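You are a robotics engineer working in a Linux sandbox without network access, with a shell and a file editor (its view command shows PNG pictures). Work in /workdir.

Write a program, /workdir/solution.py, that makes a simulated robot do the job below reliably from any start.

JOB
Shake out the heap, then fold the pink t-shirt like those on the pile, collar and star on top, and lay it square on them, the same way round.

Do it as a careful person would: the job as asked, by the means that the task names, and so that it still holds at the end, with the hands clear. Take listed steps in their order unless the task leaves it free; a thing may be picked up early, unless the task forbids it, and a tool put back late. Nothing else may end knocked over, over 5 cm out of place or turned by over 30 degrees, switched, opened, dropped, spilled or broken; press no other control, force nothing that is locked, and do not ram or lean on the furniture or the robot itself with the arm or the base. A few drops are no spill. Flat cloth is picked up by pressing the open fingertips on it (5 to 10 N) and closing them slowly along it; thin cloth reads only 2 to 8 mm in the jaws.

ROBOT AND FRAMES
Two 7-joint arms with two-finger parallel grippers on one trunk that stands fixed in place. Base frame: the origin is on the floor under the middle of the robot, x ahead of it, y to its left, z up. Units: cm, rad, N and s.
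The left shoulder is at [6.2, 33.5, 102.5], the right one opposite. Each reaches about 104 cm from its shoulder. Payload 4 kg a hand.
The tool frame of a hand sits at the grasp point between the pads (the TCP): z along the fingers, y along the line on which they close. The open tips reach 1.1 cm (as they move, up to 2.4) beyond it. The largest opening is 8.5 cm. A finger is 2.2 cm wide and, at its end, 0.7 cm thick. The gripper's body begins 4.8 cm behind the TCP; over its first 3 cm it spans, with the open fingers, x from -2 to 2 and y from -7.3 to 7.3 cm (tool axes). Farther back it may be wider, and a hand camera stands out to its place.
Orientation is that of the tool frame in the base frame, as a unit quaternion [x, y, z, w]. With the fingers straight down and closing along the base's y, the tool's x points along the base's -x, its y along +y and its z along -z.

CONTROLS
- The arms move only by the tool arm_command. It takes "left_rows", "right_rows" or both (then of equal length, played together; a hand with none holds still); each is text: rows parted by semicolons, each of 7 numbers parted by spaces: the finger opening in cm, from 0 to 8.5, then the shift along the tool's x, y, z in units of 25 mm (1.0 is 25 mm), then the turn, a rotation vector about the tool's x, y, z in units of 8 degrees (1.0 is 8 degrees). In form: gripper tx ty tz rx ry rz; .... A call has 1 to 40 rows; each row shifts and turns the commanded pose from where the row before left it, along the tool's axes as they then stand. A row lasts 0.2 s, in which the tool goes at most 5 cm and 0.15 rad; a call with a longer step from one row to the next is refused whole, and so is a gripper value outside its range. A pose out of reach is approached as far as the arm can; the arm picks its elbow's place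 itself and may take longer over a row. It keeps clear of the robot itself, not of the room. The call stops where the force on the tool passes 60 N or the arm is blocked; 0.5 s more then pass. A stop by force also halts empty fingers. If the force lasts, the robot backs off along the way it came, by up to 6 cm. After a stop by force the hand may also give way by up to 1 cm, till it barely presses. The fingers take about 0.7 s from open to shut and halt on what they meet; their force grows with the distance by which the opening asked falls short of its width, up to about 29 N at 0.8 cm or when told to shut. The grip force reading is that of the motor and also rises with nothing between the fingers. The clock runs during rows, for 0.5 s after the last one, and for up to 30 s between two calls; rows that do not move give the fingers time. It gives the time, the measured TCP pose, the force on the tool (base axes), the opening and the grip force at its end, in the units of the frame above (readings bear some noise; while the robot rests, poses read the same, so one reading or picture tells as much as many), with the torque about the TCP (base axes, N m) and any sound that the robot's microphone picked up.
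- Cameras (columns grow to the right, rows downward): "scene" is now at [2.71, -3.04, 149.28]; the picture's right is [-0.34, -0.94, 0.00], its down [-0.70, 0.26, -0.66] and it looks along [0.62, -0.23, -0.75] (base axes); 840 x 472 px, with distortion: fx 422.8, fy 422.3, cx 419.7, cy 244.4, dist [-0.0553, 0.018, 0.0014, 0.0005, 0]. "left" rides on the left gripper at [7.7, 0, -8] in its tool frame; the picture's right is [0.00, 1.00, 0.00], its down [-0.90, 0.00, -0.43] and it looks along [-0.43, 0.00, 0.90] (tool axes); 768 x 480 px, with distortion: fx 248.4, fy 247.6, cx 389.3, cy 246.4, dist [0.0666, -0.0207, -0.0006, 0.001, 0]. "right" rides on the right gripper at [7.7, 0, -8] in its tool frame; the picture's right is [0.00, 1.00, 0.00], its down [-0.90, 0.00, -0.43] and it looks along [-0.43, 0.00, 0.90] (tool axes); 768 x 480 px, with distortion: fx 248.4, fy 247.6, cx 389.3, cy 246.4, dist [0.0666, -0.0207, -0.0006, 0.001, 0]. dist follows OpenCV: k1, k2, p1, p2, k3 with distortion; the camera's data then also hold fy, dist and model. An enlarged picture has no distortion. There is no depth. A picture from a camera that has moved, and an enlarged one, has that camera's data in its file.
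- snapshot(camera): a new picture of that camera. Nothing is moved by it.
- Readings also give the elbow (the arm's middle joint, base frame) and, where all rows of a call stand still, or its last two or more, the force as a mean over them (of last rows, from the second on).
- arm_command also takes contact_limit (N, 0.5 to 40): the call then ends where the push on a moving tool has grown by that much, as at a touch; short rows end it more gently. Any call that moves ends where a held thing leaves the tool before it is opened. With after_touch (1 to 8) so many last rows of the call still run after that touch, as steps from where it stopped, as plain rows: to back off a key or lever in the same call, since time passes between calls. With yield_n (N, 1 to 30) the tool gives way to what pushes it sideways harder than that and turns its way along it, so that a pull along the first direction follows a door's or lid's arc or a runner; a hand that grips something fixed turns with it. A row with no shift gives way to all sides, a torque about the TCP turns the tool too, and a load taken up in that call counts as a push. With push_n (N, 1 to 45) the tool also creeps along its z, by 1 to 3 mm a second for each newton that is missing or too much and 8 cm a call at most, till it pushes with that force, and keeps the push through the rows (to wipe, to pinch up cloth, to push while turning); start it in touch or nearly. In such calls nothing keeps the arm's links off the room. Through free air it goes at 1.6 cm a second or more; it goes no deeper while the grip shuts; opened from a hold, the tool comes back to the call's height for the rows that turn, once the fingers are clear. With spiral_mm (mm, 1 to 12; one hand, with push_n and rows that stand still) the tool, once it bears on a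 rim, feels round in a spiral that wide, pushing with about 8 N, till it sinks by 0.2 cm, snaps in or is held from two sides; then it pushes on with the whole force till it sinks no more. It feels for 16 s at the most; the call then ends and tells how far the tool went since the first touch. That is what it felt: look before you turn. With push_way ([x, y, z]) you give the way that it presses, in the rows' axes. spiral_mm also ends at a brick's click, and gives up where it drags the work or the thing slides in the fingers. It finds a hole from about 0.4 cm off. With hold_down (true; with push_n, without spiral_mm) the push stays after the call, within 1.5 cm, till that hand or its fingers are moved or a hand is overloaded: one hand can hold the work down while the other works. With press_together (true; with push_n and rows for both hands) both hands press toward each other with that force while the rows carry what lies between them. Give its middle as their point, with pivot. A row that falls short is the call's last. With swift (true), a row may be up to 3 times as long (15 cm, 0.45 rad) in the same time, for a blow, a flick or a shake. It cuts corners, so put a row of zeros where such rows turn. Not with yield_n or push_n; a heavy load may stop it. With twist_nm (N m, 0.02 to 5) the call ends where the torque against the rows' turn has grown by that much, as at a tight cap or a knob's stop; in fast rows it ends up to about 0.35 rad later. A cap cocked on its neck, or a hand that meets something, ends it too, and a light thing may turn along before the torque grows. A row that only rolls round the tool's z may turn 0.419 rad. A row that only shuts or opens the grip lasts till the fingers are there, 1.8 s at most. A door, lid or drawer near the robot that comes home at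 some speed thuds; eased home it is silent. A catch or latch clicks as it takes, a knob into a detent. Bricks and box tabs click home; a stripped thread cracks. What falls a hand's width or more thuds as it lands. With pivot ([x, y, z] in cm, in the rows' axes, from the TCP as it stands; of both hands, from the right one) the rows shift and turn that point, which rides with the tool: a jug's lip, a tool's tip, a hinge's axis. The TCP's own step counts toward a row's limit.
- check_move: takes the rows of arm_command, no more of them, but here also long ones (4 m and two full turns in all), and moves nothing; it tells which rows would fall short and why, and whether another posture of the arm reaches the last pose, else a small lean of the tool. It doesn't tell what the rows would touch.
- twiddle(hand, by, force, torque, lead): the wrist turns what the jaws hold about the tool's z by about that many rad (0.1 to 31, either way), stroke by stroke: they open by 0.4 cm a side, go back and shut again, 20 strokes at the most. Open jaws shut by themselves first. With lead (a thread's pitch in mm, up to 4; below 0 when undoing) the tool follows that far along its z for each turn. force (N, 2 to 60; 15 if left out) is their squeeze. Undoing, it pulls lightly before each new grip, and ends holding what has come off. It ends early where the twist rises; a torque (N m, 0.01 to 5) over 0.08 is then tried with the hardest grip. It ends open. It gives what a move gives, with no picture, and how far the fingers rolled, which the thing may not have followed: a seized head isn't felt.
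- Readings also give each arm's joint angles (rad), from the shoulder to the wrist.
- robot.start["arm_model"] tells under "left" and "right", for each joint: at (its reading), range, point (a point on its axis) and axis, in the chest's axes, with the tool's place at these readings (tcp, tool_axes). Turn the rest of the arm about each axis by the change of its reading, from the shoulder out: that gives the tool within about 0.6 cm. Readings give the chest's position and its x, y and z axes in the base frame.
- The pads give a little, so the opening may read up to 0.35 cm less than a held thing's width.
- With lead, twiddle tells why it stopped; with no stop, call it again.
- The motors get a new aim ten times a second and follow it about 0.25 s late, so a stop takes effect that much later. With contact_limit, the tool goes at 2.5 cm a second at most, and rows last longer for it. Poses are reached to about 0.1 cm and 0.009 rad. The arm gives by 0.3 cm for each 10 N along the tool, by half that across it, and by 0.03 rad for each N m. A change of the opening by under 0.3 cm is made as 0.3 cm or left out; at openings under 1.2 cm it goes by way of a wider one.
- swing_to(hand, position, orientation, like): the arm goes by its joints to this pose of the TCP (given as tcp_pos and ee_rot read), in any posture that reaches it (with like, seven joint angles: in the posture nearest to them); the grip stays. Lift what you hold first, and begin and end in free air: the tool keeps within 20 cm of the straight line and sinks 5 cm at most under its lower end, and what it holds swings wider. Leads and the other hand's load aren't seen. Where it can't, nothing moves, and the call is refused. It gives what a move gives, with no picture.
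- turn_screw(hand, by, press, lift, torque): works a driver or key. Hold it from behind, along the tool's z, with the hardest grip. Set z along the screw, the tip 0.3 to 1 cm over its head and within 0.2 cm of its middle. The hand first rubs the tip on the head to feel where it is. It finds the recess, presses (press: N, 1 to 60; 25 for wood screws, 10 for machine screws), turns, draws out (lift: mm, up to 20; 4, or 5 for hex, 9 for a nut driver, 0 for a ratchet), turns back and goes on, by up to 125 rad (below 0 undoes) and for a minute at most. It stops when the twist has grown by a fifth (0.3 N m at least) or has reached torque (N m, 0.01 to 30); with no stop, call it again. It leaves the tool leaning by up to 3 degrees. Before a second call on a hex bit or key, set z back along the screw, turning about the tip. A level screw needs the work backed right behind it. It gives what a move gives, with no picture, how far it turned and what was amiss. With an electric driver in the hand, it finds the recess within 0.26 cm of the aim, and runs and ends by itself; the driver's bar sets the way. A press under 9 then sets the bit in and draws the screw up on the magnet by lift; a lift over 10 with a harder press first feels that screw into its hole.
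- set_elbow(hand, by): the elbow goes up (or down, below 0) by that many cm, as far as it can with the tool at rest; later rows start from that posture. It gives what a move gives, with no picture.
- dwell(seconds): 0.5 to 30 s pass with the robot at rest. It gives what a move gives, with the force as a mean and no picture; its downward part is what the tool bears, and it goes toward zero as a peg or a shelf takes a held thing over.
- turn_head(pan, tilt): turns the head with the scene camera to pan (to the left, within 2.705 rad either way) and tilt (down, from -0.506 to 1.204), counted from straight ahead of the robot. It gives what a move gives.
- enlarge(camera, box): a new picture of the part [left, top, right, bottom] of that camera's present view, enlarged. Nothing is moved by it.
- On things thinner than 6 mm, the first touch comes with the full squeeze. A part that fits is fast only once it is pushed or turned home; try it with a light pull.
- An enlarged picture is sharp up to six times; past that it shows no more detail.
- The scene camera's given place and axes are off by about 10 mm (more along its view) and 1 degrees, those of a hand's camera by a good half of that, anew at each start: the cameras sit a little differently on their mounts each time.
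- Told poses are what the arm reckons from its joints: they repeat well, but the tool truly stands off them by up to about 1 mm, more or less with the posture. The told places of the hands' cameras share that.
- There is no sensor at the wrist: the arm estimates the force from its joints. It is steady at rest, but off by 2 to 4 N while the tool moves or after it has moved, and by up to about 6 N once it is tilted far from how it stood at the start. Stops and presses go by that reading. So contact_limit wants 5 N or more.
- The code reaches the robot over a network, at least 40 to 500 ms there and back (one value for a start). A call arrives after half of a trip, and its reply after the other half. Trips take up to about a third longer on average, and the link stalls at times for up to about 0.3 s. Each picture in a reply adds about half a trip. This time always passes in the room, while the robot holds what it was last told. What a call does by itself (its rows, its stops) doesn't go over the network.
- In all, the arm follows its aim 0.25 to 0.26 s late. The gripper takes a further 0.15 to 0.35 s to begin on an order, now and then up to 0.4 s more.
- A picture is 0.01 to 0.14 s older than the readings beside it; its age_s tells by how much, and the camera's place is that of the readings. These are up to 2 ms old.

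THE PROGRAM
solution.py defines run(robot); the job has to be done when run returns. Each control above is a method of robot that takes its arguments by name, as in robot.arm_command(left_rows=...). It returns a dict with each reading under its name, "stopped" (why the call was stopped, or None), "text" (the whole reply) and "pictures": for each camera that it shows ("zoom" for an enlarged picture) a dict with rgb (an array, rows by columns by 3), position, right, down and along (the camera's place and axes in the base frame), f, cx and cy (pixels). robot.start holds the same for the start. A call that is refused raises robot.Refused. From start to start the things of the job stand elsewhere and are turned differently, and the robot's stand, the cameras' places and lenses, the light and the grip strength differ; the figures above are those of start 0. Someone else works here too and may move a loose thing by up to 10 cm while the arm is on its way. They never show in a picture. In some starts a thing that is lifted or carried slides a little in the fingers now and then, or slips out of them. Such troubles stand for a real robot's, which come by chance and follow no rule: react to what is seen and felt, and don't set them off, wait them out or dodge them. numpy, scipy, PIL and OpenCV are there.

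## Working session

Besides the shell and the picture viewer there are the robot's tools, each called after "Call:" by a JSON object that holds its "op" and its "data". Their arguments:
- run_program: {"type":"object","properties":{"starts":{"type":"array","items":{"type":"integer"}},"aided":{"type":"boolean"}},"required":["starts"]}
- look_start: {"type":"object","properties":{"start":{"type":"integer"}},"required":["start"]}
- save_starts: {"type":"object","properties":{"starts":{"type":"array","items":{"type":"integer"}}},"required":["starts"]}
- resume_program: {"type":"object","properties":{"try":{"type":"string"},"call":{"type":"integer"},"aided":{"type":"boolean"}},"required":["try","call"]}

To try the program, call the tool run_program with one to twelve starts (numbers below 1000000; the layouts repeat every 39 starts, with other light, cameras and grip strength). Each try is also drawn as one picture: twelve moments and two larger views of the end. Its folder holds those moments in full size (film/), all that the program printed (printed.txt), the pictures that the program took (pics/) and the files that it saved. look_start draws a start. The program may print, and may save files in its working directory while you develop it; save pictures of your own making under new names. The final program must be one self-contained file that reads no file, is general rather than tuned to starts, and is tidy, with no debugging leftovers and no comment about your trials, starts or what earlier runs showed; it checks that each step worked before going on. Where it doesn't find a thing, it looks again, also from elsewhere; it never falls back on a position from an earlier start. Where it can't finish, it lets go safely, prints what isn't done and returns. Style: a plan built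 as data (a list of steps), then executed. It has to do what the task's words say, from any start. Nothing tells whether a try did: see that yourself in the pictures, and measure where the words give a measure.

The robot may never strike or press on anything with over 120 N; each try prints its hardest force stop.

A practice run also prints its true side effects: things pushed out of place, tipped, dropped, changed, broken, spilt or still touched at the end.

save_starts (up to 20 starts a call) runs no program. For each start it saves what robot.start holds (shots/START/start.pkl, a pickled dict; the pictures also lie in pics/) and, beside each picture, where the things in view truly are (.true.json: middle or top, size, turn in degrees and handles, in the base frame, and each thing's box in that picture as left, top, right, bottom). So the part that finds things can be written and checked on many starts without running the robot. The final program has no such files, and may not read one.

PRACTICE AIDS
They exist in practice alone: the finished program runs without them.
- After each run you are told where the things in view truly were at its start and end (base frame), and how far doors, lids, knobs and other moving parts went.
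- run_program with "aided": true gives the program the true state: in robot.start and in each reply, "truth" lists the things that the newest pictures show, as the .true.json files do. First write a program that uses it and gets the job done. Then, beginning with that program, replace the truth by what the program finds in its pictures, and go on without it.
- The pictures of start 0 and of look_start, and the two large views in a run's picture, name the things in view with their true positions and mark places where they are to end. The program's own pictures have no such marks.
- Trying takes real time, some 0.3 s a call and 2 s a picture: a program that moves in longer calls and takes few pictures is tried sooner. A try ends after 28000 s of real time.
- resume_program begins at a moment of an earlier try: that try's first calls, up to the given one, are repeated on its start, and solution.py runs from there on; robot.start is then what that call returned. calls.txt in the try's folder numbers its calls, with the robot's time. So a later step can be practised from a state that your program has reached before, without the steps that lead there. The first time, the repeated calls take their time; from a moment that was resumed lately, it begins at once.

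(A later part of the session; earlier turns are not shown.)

View /workdir/view/a.png

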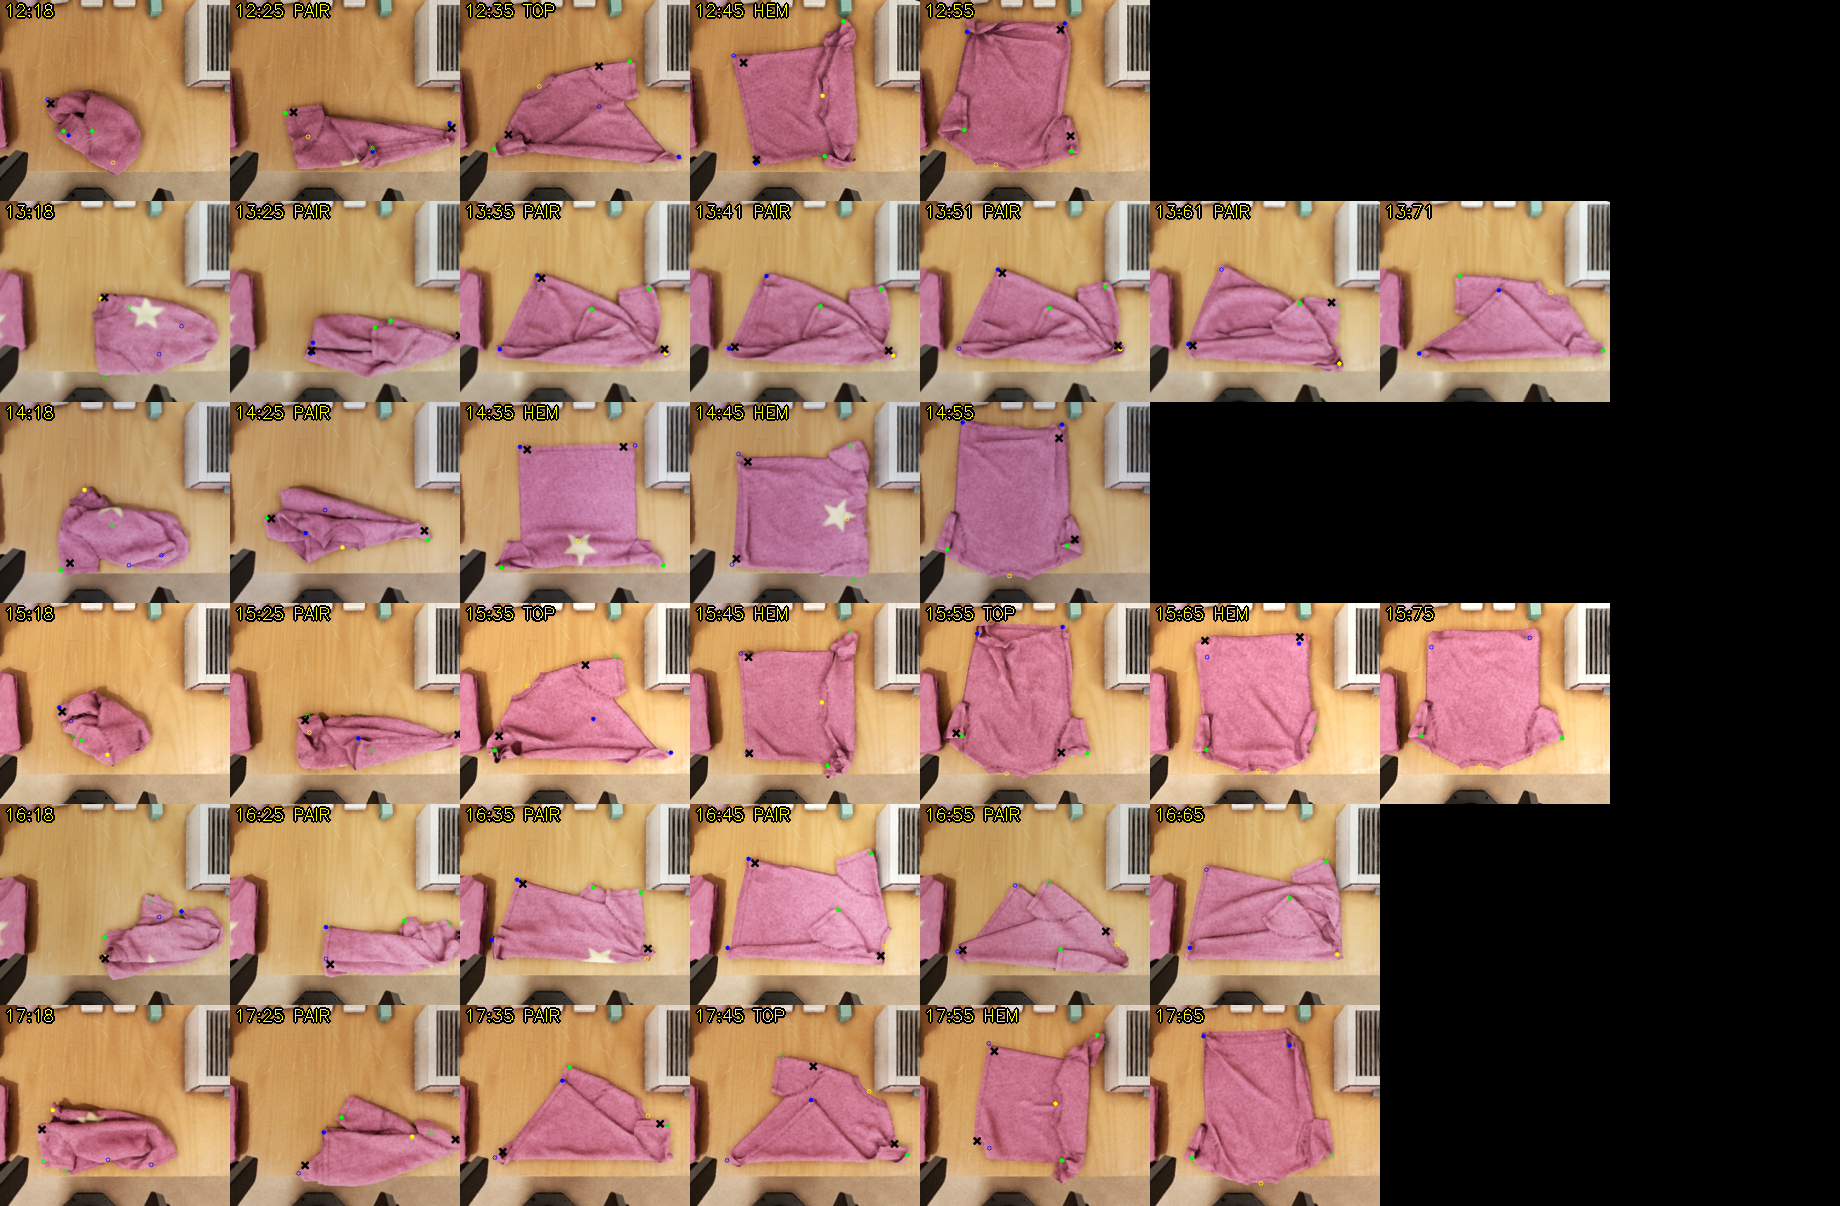

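View /workdir/view/b.png

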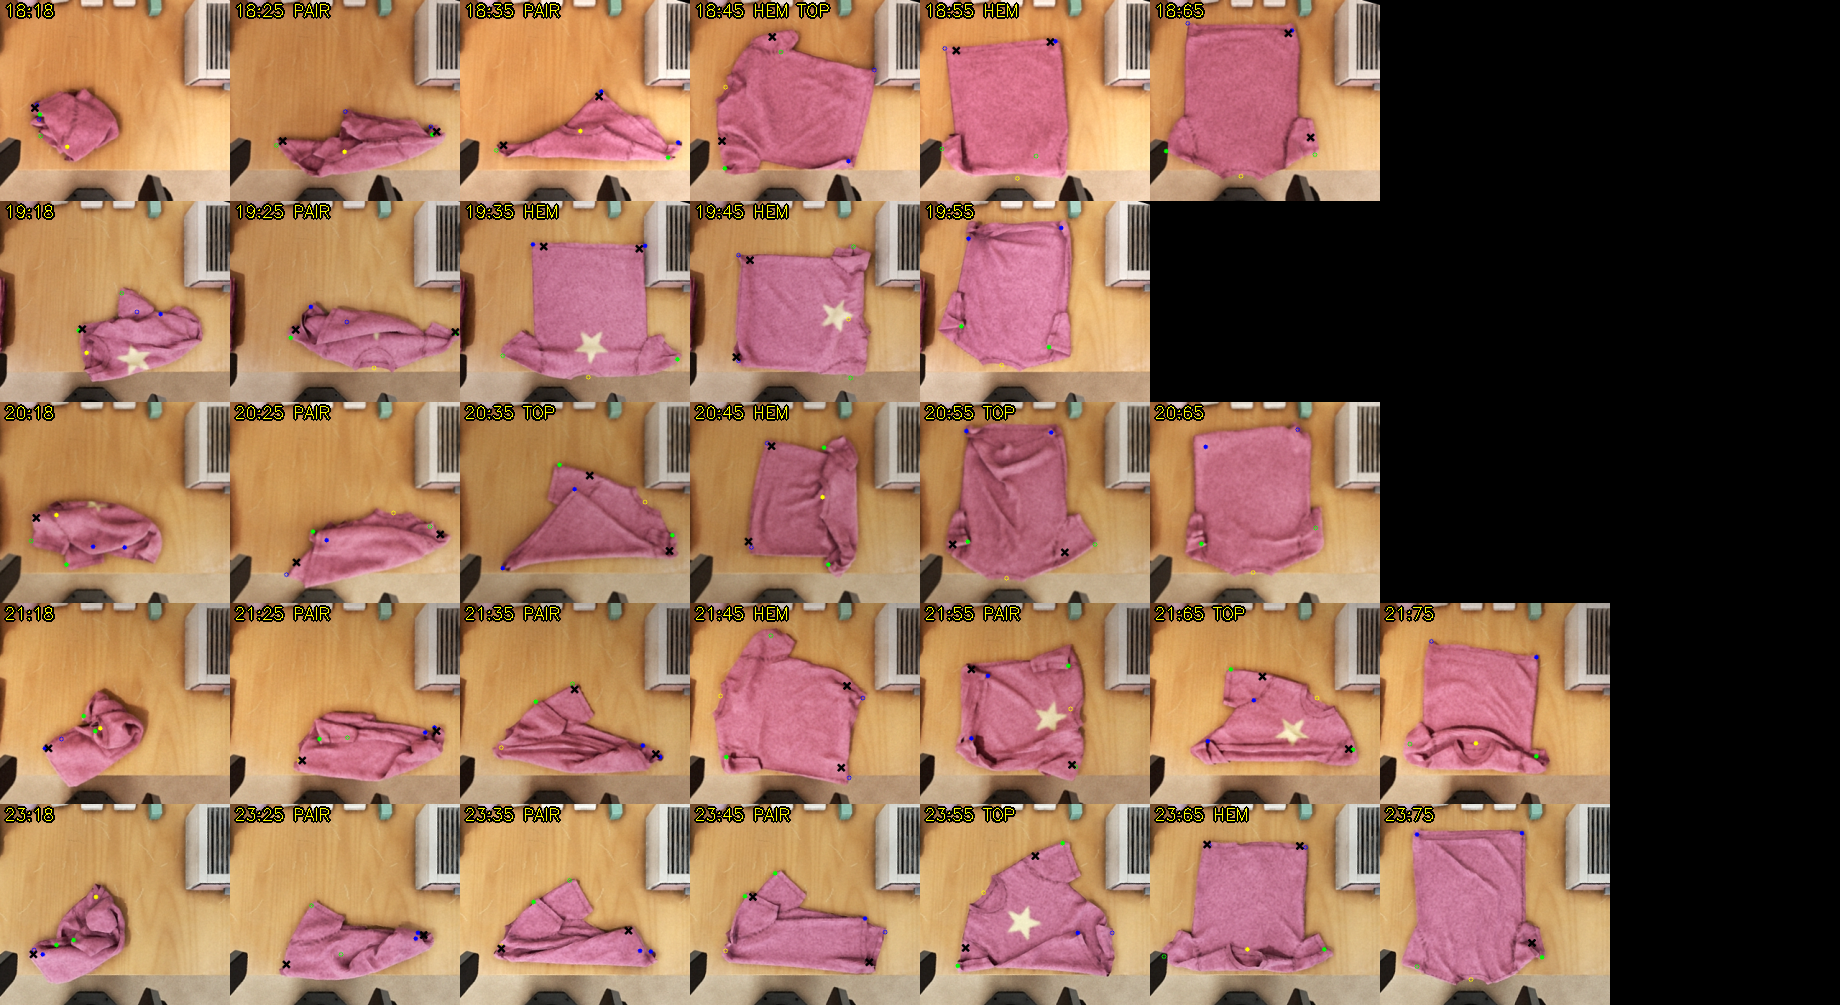

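```bash
cd /workdir; wc -l src/*.py dev/*.py; cat src/a_base.py
```

```text
   258 src/a_base.py
   256 src/b_see.py
     6 src/build.py
   531 src/c_job.py
    55 dev/base.py
    55 dev/cal.py
    18 dev/cal2.py
    22 dev/data.py
    44 dev/data2.py
    21 dev/e1.py
    57 dev/e2.py
   210 dev/e3.py
    38 dev/fake.py
    48 dev/fake2.py
    26 dev/geo.py
    36 dev/kin.py
    98 dev/lib2.py
    16 dev/montage.py
    62 dev/per.py
    17 dev/t3.py
    10 dev/t4.py
    13 dev/t5.py
    14 dev/t6.py
    26 dev/t7.py
    19 dev/tp.py
    28 dev/tsee.py
    33 dev/vis.py
  2017 total
"""Shake out the pink t-shirt, fold it like those on the pile and lay it on them.

Lengths are in cm and angles in degrees, in the robot's base frame.
"""
import itertools
import os, time  #D
from collections import namedtuple

import cv2
import numpy as np
from scipy import ndimage, optimize
from scipy.spatial.transform import Rotation

HANDS = ("left", "right")
SIDE = {"left": 1, "right": -1}
OTHER = {"left": "right", "right": "left"}
UP = np.array([0.0, 0.0, 1.0])

# The fixed furniture: the table's top and front edge, the back of its free part,
# and the boxes (low corner, high corner) that the hands keep out of.
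TABLE, FRONT, BACK = 77.0, 50.0, 93.5
EXTRACTOR = ((73.0, -58.0, TABLE), (95.0, -29.5, TABLE + 7.5))
MIRROR = ((83.0, 21.0, TABLE), (105.0, 70.0, TABLE + 55))
SUNDRIES = ((BACK, -70.0, TABLE), (110.0, 70.0, TABLE + 5))

_log = open("log.txt", "w") if "runs" in os.getcwd() else None  #D
def log(*a): print(*[np.round(v, 2).tolist() if isinstance(v, (np.ndarray, float, np.floating)) else v for v in a], file=_log, flush=True)  #D
START = int(os.getcwd().split("start")[-1]) if _log else int(os.environ.get("START", 0))  #D


class Trouble(Exception):
    """A step has not had the result that it should have."""


# ---------------------------------------------------------------- geometry

def unit(vector):
    return np.asarray(vector, float) / max(np.linalg.norm(vector), 1e-9)


def way(angle):
    return np.array([np.cos(np.radians(angle)), np.sin(np.radians(angle))])


def bearing(vector):
    return float(np.degrees(np.arctan2(vector[1], vector[0])))


def wrap(angle):
    return (angle + 180) % 360 - 180


def distance(a, b):
    return np.linalg.norm(np.subtract(a, b), axis=-1)


class Frame(namedtuple("Frame", "origin angle")):
    """Axes on the table: along the angle, and to the left of it."""

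    @property
    def along(self):
        return way(self.angle)

    @property
    def across(self):
        return way(self.angle + 90)

    def place(self, points):
        return self.origin + np.asarray(points) @ np.array([self.along, self.across])

    def measure(self, points):
        return (np.asarray(points) - self.origin) @ np.array([self.along, self.across]).T


# ---------------------------------------------------------------- poses of the hands

Pose = namedtuple("Pose", "pos rot gap")
Leg = namedtuple("Leg", "poses pace")  # hand -> Pose, and the most cm in one row
FAST, BRISK, GENTLE = 12.0, 6.0, 3.0
UPPER_ARM, FOREARM, WRIST_TO_TCP, WRIST_REACH = 42.1, 31.4, 31.0, 70.5


def shoulder(hand):
    return np.array([6.2, 33.5 * SIDE[hand], 102.5])


def aimed(fingers, camera_side):
    """The tool's orientation from the way its fingers point and the side its camera is on."""
    z = unit(fingers)
    x = unit(camera_side - (camera_side @ z) * z)
    return Rotation.from_matrix(np.column_stack([x, np.cross(z, x), z]))


def slanted(heading, lean, tilt=0.0):
    """Fingers that lean from straight down towards the heading, and tilt to the left of it."""
    return np.r_[np.tan(np.radians(lean)) * way(heading) + np.tan(np.radians(tilt)) * way(heading + 90), -1]


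def facing(heading, lean, tilt=0.0):
    return aimed(slanted(heading, lean, tilt), np.r_[way(heading), 0])


def tips_at(xy, z, rot, gap=0.0):
    """The pose with the middle of the finger tips over xy and their lowest corner at z."""
    length = np.sqrt(5.7 ** 2 - (gap / 2 - 0.55) ** 2) - 3.3
    x_axis, y_axis, z_axis = rot.as_matrix().T
    drop = 1.1 * abs(x_axis[2]) + (gap / 2 + 0.7) * abs(y_axis[2])
    return Pose(np.r_[xy, z + drop] - length * z_axis, rot, gap)


def raised(pose, height):
    return pose._replace(pos=pose.pos + height * UP)


def wrist(pose):
    return pose.pos - pose.rot.apply([0, 0, WRIST_TO_TCP])


def elbow(hand, pose):
    line = wrist(pose) - shoulder(hand)
    span = min(np.linalg.norm(line), UPPER_ARM + FOREARM)
    along = (UPPER_ARM ** 2 - FOREARM ** 2 + span ** 2) / (2 * span)
    lift = np.sqrt(max(UPPER_ARM ** 2 - along ** 2, 0))
    line = unit(line)
    return shoulder(hand) + along * line + lift * unit(UP - line[2] * line)


def in_reach(hand, pose):
    return distance(wrist(pose), shoulder(hand)) < WRIST_REACH


def reaching(hand, xy, z, fingers, camera_side, gap=0.0):
    """Like tips_at, but the fingers swing away from the shoulder as far as reach demands."""
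    outward = unit(np.r_[xy, z] - shoulder(hand))
    for share in np.arange(0, 4, 0.04):
        pose = tips_at(xy, z, aimed(unit(fingers) + share * outward, camera_side), gap)
        if in_reach(hand, pose):
            break
    return pose


def carrying(hand, xy, z, heading, lean, tilt=0.0):
    return reaching(hand, xy, z, slanted(heading, lean, tilt), np.r_[way(heading), 0])


# Balls (x, y, z, radius) in the tool's frame that cover the gripper, its camera and the wrist.
HAND_BALLS = np.array([(0, -2, -1, 1.6), (0, 2, -1, 1.6), (0, -4, -6, 2.4), (0, 4, -6, 2.4), (7.7, -3, -9.5, 2.3),
                       (7.7, 3, -9.5, 2.3), *((0, 0, -back, 4.7) for back in (11, 16, 21, 26, 31))])


def balls(hand, pose):
    centres = np.vstack([pose.pos + pose.rot.apply(HAND_BALLS[:, :3]), np.linspace(wrist(pose), elbow(hand, pose), 7)])
    return centres, np.r_[HAND_BALLS[:, 3], np.full(7, 5.2)]


def gap_between(first, second):
    return (distance(first[0][:, None], second[0]) - first[1][:, None] - second[1]).min()


def gap_to_boxes(body, boxes):
    centres, radii = body
    return min((distance(centres, np.clip(centres, low, high)) - radii).min() for low, high in boxes)


def between(start, end, share):
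    turn = (start.rot.inv() * end.rot).as_rotvec()
    return Pose(start.pos + share * (end.pos - start.pos), start.rot * Rotation.from_rotvec(share * turn), end.gap)


def clearance(start, legs):
    """The least distance between the two arms on their way through the legs."""
    least = np.inf
    for leg in legs:
        end = {**start, **leg.poses}
        for share in np.linspace(0.125, 1, 8):
            least = min(least, gap_between(*(balls(h, between(start[h], end[h], share)) for h in HANDS)))
        start = end
    return least


class Arms:
    """Plays legs of motion, and keeps track of the poses that the robot was told."""

    def __init__(self, robot):
        self.robot = robot
        self.reading = robot.start
        self.told = {hand: self.measured(hand, min(robot.start[hand + "_finger_gap"], 8.5)) for hand in HANDS}
        self.count = 0  #D

    def call(self, control, **arguments):
        began = time.time()  #D
        reply = getattr(self.robot, control)(**arguments)
        if "left_tcp_pos" in reply:
            self.reading = reply
        self.count += 1  #D
        for q in (reply.get("truth") or []) if reply.get("pictures") else []:  #D
            if q["name"] == "pink t-shirt": log("  T", self.count, arguments.get("camera"), q["own_corners"], q["neck"], q["lies_open"], q["top_z"], {k: v for k, v in q.items() if k not in ("name", "own_corners", "neck", "lies_open", "top_z", "box", "centre")})  #D
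        if control not in ("snapshot", "enlarge"): log(f"#{self.count} t={reply.get('time_s')} n={next((len(v.split(';')) for k, v in arguments.items() if 'rows' in k), 0)} real={time.time() - began:.0f} {(reply.get('stopped') or '')[:70]}", *(f"{h[0]}:{reply.get(h + '_tcp_pos')} g{reply.get(h + '_finger_gap')} F{reply.get(h + '_contact_force')} q{reply.get(h + '_joint angles')[5:]}" for h in HANDS if h + "_rows" in arguments))  #D
        else: log("  P", self.count, control, arguments.get("camera"))  #D
        return reply

    def measured(self, hand, gap):
        return Pose(np.array(self.reading[hand + "_tcp_pos"], float), Rotation.from_quat(self.reading[hand + "_ee_rot"]), gap)

    def holding(self):
        return [hand for hand in HANDS if self.told[hand].gap == 0 and self.reading[hand + "_finger_gap"] > 0.1]

    def rows(self, leg, hands):
        goals = {hand: leg.poses.get(hand, self.told[hand]) for hand in hands}
        turns = {hand: (self.told[hand].rot.inv() * goals[hand].rot).as_rotvec() for hand in hands}
        length = max(max(distance(goals[hand].pos, self.told[hand].pos), np.linalg.norm(turns[hand]) / 0.033) for hand in hands)
        count = max(1, int(np.ceil(length / leg.pace)))
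        for index in range(count):
            row = {}
            for hand in hands:
                start, turn = self.told[hand], turns[hand] / count
                shift = (start.rot * Rotation.from_rotvec(turn * index)).inv().apply(goals[hand].pos - start.pos) / count
                row[hand] = np.r_[goals[hand].gap, shift / 2.5, np.degrees(turn) / 8]
            yield row
        self.told.update(goals)

    def play(self, legs, **options):
        """Runs the legs; False if the robot stopped on the way."""
        hands = [hand for hand in HANDS if any(hand in leg.poses for leg in legs)]
        rows = [row for leg in legs for row in self.rows(leg, hands)]
        for first in range(0, len(rows), 40):
            part = rows[first:first + 40]
            texts = {hand + "_rows": ";".join(" ".join(f"{value:.4f}" for value in row[hand]) for row in part) for hand in hands}
            swift = any(np.linalg.norm(row[hand][1:4]) > 1.99 or np.linalg.norm(row[hand][4:]) > 1.07 for row in part for hand in hands)
            reply = self.call("arm_command", **texts, **options, **({"swift": True} if swift else {}))
            if reply["stopped"]:
                break
        missed = max(distance(self.measured(hand, 0).pos, self.told[hand].pos) for hand in hands)
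        if missed > 0.7: log("   MISSED", missed, {h: np.round(self.told[h].pos, 1).tolist() for h in hands}, "" if reply["stopped"] else reply["text"][:400])  #D
        twist = max((self.measured(h, 0).rot.inv() * self.told[h].rot).magnitude() for h in hands)  #D
        if twist > 0.05: log("   TWIST", twist)  #D
        if reply["stopped"] or missed > 2.5:
            for hand in hands:
                shut = self.reading[hand + "_finger_gap"] < 2
                self.told[hand] = self.measured(hand, 0.0 if shut else min(self.reading[hand + "_finger_gap"], 8.5))
            return False
        return True

    def move(self, legs):
        if not self.play(legs):
            raise Trouble("an arm stopped on its way, or the cloth slipped")

    def route(self, start, goals):
        """Legs to the goals: both arms at once, or one after the other where they would meet."""
        orders = [[Leg(goals, FAST)]]
        if len(goals) == 2:
            orders += [[Leg({hand: goals[hand]}, FAST) for hand in order] for order in (HANDS, HANDS[::-1])]
        return max(orders, key=lambda legs: min(clearance(start, legs), 4.0))

    def look(self, camera):
        return self.call("snapshot", camera=camera)["pictures"][camera]
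```

```bash
cd /workdir; cat src/b_see.py
```

```text
# ---------------------------------------------------------------- pictures

CELL = 0.25
GRID = np.stack(np.meshgrid(np.arange(40, 100, CELL), np.arange(-60, 60, CELL), indexing="ij"), -1)


def axes(picture):
    return np.array([picture["right"], picture["down"], picture["along"]], float).T


def remounted(picture, error):
    """The picture with its camera shifted by error[:3] and turned by error[3:] hundredths of a radian."""
    right, down, along = (axes(picture) @ Rotation.from_rotvec(error[3:] / 100).as_matrix()).T
    return dict(picture, position=picture["position"] + axes(picture) @ error[:3], right=right, down=down, along=along)


def pixels(picture, points):
    local = (points - np.asarray(picture["position"])) @ axes(picture)
    depth = np.maximum(local[..., 2], 1e-3)
    x, y = local[..., 0] / depth, local[..., 1] / depth
    r2 = np.minimum(x * x + y * y, 4)
    k1, k2, p1, p2 = picture["dist"][:4]
    radial = 1 + k1 * r2 + k2 * r2 * r2
    column = picture["cx"] + picture["f"] * (x * radial + 2 * p1 * x * y + p2 * (r2 + 2 * x * x))
    row = picture["cy"] + picture["fy"] * (y * radial + p1 * (r2 + 2 * y * y) + 2 * p2 * x * y)
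    return np.where((r2 > 3.6)[..., None], -1e4, np.stack([column, row], -1)).astype(np.float32)


def sample(picture, points):
    """The colours that the picture shows at a grid of points in space; black where it doesn't see them."""
    return cv2.remap(picture["rgb"], pixels(picture, points), None, cv2.INTER_LINEAR)


def from_above(picture, z):
    return sample(picture, np.dstack([GRID, np.full(GRID.shape[:2], z)]))


def colours(rgb):
    """Masks of the shirts' pink and of the stars' cream."""
    hue, saturation, value = cv2.split(cv2.cvtColor(cv2.GaussianBlur(rgb, (0, 0), 1).astype(np.float32) / 255, cv2.COLOR_RGB2HSV))
    hue = wrap(hue)
    return ((hue > -55) & (hue < 6) & (saturation > 0.22) & (value > 0.12),
            (hue > 22) & (hue < 80) & (saturation > 0.08) & (saturation < 0.5) & (value > 0.3))


def morphed(mask, operation, radius):
    size = 2 * round(radius / CELL) + 1
    return cv2.morphologyEx(mask.astype(np.uint8), operation, cv2.getStructuringElement(cv2.MORPH_ELLIPSE, (size, size))) > 0


def blobs(mask, least):
    """The mask's connected parts of at least that area, the largest first."""
    labels, _ = ndimage.label(mask)
    areas = np.bincount(labels.ravel())[1:] * CELL ** 2
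    return [labels == index + 1 for index in np.argsort(-areas) if areas[index] >= least]


def area(mask):
    return mask.sum() * CELL ** 2


def mount_error(pictures):
    """How a hand's camera sits off its told place, from the points that its pictures have in common."""
    found = []
    for picture in pictures:
        grey = cv2.resize(cv2.cvtColor(from_above(picture, TABLE), cv2.COLOR_RGB2GRAY), None, fx=2, fy=2, interpolation=cv2.INTER_CUBIC)
        keys, looks = cv2.SIFT_create(1500, contrastThreshold=0.015).detectAndCompute(grey, cv2.erode(np.uint8(grey > 0), np.ones((9, 9))))
        spots = GRID[0, 0] + (np.array([key.pt[::-1] for key in keys]).reshape(-1, 2) - 0.5) / 2 * CELL
        found.append(((np.c_[spots, np.full(len(spots), TABLE)] - picture["position"]) @ axes(picture), looks))
    matches = []
    for i, j in itertools.combinations(range(len(pictures)), 2):
        if min(len(found[i][0]), len(found[j][0])) > 1:
            pairs = cv2.BFMatcher().knnMatch(found[i][1], found[j][1], k=2)
            pairs = [best for best, second in pairs if best.distance < 0.78 * second.distance]
            matches.append((i, j, found[i][0][[pair.queryIdx for pair in pairs]], found[j][0][[pair.trainIdx for pair in pairs]]))

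    def misses(error):
        """By how much the two rays of each match miss each other."""
        cameras = [remounted(picture, error) for picture in pictures]
        normals = [(np.cross(a @ axes(cameras[i]).T, b @ axes(cameras[j]).T), cameras[j]["position"] - cameras[i]["position"])
                   for i, j, a, b in matches]
        return np.concatenate([[]] + [normal @ base / (np.linalg.norm(normal, axis=1) + 1e-6) for normal, base in normals])

    def residuals(error, scale):
        miss = misses(error)[near] / scale
        return np.r_[np.sign(miss) * np.sqrt(np.log1p(miss ** 2)), error[:3] / 0.5, error[3:]]

    error = np.zeros(6)
    near = abs(misses(error)) < 3
    for scale in (1.0, 0.4, 0.15):
        error = optimize.least_squares(residuals, error, args=(scale,)).x
    log("mount", error, near.sum(), (abs(misses(error)) < 0.25).sum())  #D
    if (abs(misses(error)) < 0.25).sum() < 40:
        raise Trouble("the camera's pictures have too little in common")
    return error


def trace(corners, spacing):
    corners = np.array(corners, float)
    sides = [np.linspace(a, b, max(1, round(distance(a, b) / spacing)), endpoint=False) for a, b in zip(corners, corners[1:])]
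    return np.concatenate(sides + [corners[-1:]])


def patch(downs, acrosses):
    return np.array(list(itertools.product(downs, acrosses)), float)


# Parts of a flat t-shirt, as (down from the collar, across): a stretch of its outline, points that
# lie within it, and the misfit up to which an outline counts as showing that part.
Pattern = namedtuple("Pattern", "line body limit")
LENGTH, HALF_WIDTH = 44.5, 15.3
NECKLINE = [(4.6, -13.6), (0.3, -5.2), (1.4, -2), (1.4, 2), (0.3, 5.2), (4.6, 13.6)]
HEM = Pattern(trace([(30, -HALF_WIDTH), (LENGTH, -HALF_WIDTH), (LENGTH, HALF_WIDTH), (30, HALF_WIDTH)], 1.5),
              patch((27, 32, 37, 42), (-12, -6, 0, 6, 12)), 0.55)
SLEEVE = Pattern(trace([(5.5, -15), *NECKLINE[1:], (11.5, 24.7), (19.8, 19), (18.6, 15.5), (26, 15.5)], 1.2),
                 np.vstack([patch((7, 11), (-10, -5, 0, 5, 10)), patch((15, 19), (0, 6, 12))]), 0.5)
TOPS = (SLEEVE, Pattern(SLEEVE.line * (1, -1), SLEEVE.body * (1, -1), SLEEVE.limit),
        Pattern(trace([(7.5, -18), *NECKLINE, (7.5, 18)], 1.0), patch((8, 12), (-12, -6, 0, 6, 12)), 0.36))


class Outline:
    """A piece of cloth as seen from above."""

    def __init__(self, pink):
        self.mask = ndimage.binary_fill_holes(pink)
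        self.star = area(self.mask & ~pink) > 6
        self.points = GRID[self.mask]
        self.depths = CELL * np.where(self.mask, ndimage.distance_transform_edt(self.mask) - 0.5,
                                      0.5 - ndimage.distance_transform_edt(~self.mask))
        contour = max(cv2.findContours(self.mask.astype(np.uint8), cv2.RETR_EXTERNAL, cv2.CHAIN_APPROX_NONE)[0], key=len)
        self.rim = GRID[contour[:, 0, 1], contour[:, 0, 0]]

    def depth(self, points):
        """How far the points lie within the outline."""
        cells = np.moveaxis((np.asarray(points) - GRID[0, 0]) / CELL, -1, 0)
        return ndimage.map_coordinates(self.depths, cells, order=1, mode="nearest")

    def edge(self, point, direction):
        """How far it is from the point to the outline, going in that direction."""
        steps = np.arange(0, 60, 0.1)
        return steps[np.argmax(self.depth(point + steps[:, None] * direction) < 0)]

    def match(self, pattern):
        """The pattern's misfit as a share of its limit, and the frame in which it fits best."""
        def misfit(trials):
            x, y, turn = np.atleast_2d(trials).T[..., None]
            cos, sin = np.cos(turn / 20), np.sin(turn / 20)
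            line, body = (self.depth(np.stack([x + cos * a - sin * b, y + sin * a + cos * b], -1))
                          for a, b in (pattern.line.T, pattern.body.T))
            return np.minimum(abs(line), 3).mean(1) + np.clip(1 - body, 0, 3).mean(1)

        angles = np.arange(0, 360, 6.0)
        anchors = np.array([Frame(0, angle).place(pattern.line[len(pattern.line) // 2]) for angle in angles])
        trials = np.concatenate([np.c_[point - anchors, np.radians(angles) * 20] for point in self.rim[::5]])
        fits = []
        for trial in trials[np.argsort(misfit(trials))[:40]]:
            if len(fits) < 3 and all(distance(trial, fit.x) > 5 for fit in fits):
                options = dict(initial_simplex=trial + np.eye(4, 3), xatol=0.05, fatol=0.002)
                fits.append(optimize.minimize(lambda t: misfit(t)[0], trial, method="Nelder-Mead", options=options))
        best = min(fits, key=lambda fit: fit.fun)
        return best.fun / pattern.limit, Frame(best.x[:2], wrap(np.degrees(best.x[2] / 20)))

    def box(self):
        """The rectangle that its sides follow: a frame in the middle that runs away from the robot, length and width."""
        slope_x, slope_y = np.gradient(ndimage.gaussian_filter(self.mask.astype(float), 1 / CELL))
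        slopes = slope_x + 1j * slope_y
        frame = Frame(self.points.mean(0), np.degrees(np.angle((slopes ** 4).sum())) / 4)
        half = np.percentile(abs(frame.measure(self.points)), 95, axis=0)
        shares = np.linspace(-0.7, 0.7, 9)
        far, near = (np.median([self.edge(frame.place((0, share * half[1])), sign * frame.along) for share in shares]) for sign in (1, -1))
        left, right = (np.median([self.edge(frame.place((share * half[0], 0)), sign * frame.across) for share in shares]) for sign in (1, -1))
        return Frame(frame.place(((far - near) / 2, (left - right) / 2)), frame.angle), far + near, left + right

    def near(self, point, depth=1.3):
        """The place nearest to the point where the fingers can press the cloth on the table."""
        places = self.points[(self.depths[self.mask] >= depth) & (self.points[:, 0] > FRONT + 2)]
        if not len(places):
            raise Trouble("no part of the shirt lies on the table")
        return places[np.argmin(distance(places, point))]

    def tips(self):
        """The outline's corners, the sharpest first, each as a place to pinch it and the way into the cloth."""
        cover = np.array([(distance(self.points, point) < 4.5).sum() for point in self.rim[::2]]) * CELL ** 2 / (np.pi * 4.5 ** 2)
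        corners = []
        for index in np.argsort(cover):
            point = self.rim[::2][index]
            if (cover[index] < 0.38 or len(corners) < 2) and all(distance(point, other) > 6 for other in corners):
                corners.append(point)
        inwards = [unit(self.points[distance(self.points, point) < 5].mean(0) - point) for point in corners]
        return [(self.near(point + 2.2 * inward, 0.8), inward) for point, inward in zip(corners, inwards)]


# The frame has its origin in the middle of the top shirt and runs towards the collar.
Pile = namedtuple("Pile", "frame length width top")


def starred_blob(picture, z):
    """The largest pink thing on the table with a star on it, and that star, as masks."""
    pink, _ = colours(from_above(picture, z))
    for blob in blobs(pink & (GRID[..., 0] < MIRROR[0][0]), 250):
        whole = ndimage.binary_fill_holes(blob)
        stars = blobs(whole & ~blob, 15)
        if stars and area(whole) > 0.85 * np.prod(cv2.minAreaRect(np.float32(GRID[whole]))[1]):
            return whole, stars[0]
    raise Trouble("the pile is not in view")


def pile_top(first, second):
    """The height at which two pictures agree on the place of the pile's star."""
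    heights = TABLE + 2, TABLE + 6
    low, high = (np.subtract(*(GRID[starred_blob(picture, z)[1]].mean(0) for picture in (first, second))) for z in heights)
    return heights[0] + (heights[1] - heights[0]) * (low @ (low - high)) / ((low - high) @ (low - high))


def find_pile(picture, top):
    """The pile, from a picture taken from above it."""
    whole, star = starred_blob(picture, top - 1)
    frame, length, width = Outline(whole).box()
    log("pile", frame.origin, frame.angle, length, width, top, "star", frame.measure(GRID[star].mean(0)), area(star))  #D
    return Pile(frame, length, width, top)


def pile_shadow(pile, picture):
    """What the pile covers of the table in a picture, as a mask."""
    corners = pile.frame.place(patch((-1, 1), (-1, 1)) * (pile.length / 2 + 1, pile.width / 2 + 1))
    eye = np.asarray(picture["position"])
    cast = eye[:2] + (corners - eye[:2]) * (eye[2] - TABLE) / (eye[2] - pile.top)
    cells = np.int32(np.rint((np.vstack([corners, cast]) - GRID[0, 0]) / CELL))[:, ::-1]
    return cv2.fillConvexPoly(np.zeros(GRID.shape[:2], np.uint8), cv2.convexHull(np.ascontiguousarray(cells)), 1) > 0


def find_shirt(picture, pile, height=0.5):
    """The outline of the loose shirt, or None."""
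    pink, _ = colours(from_above(picture, TABLE + height))
    x, y = GRID[..., 0], GRID[..., 1]
    pink &= ~pile_shadow(pile, picture) & (x < BACK + 2)
    pink &= ~((x > EXTRACTOR[0][0]) & (y < EXTRACTOR[1][1])) & ~((x > MIRROR[0][0]) & (y > MIRROR[0][1]))
    found = blobs(morphed(pink, cv2.MORPH_OPEN, 0.3), 100)
    return Outline(found[0]) if found else None


def hanging(picture, tips):
    """How far the cloth hangs below the finger tips (a list of points), and whether its star shows."""
    x, y, z = np.mean(tips, axis=0)
    half = np.ptp(np.array(tips)[:, 1]) / 2 + (3 if len(tips) == 2 else 12)
    ys, zs = np.meshgrid(np.arange(y - half, y + half, CELL), np.arange(z + 3, TABLE - 5, -CELL))
    pink, cream = colours(sample(picture, np.dstack([np.full_like(ys, x), ys, zs])))
    found = blobs(morphed(pink, cv2.MORPH_OPEN, 0.75), 60)
    if not found:
        return 0.0, False
    flanked = np.maximum.accumulate(found[0], axis=1) & np.maximum.accumulate(found[0][:, ::-1], axis=1)[:, ::-1]
    top = np.argmax(found[0][:, abs(ys[0] - y) < 8].mean(axis=1) > 0.5)
    star = flanked & cream & (abs(ys - y) < 8) & (zs < zs[top, 0]) & (zs > zs[found[0]].min() + 4)
    return z - zs[found[0]].min(), bool(blobs(morphed(star, cv2.MORPH_OPEN, 0.75), 8))
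```

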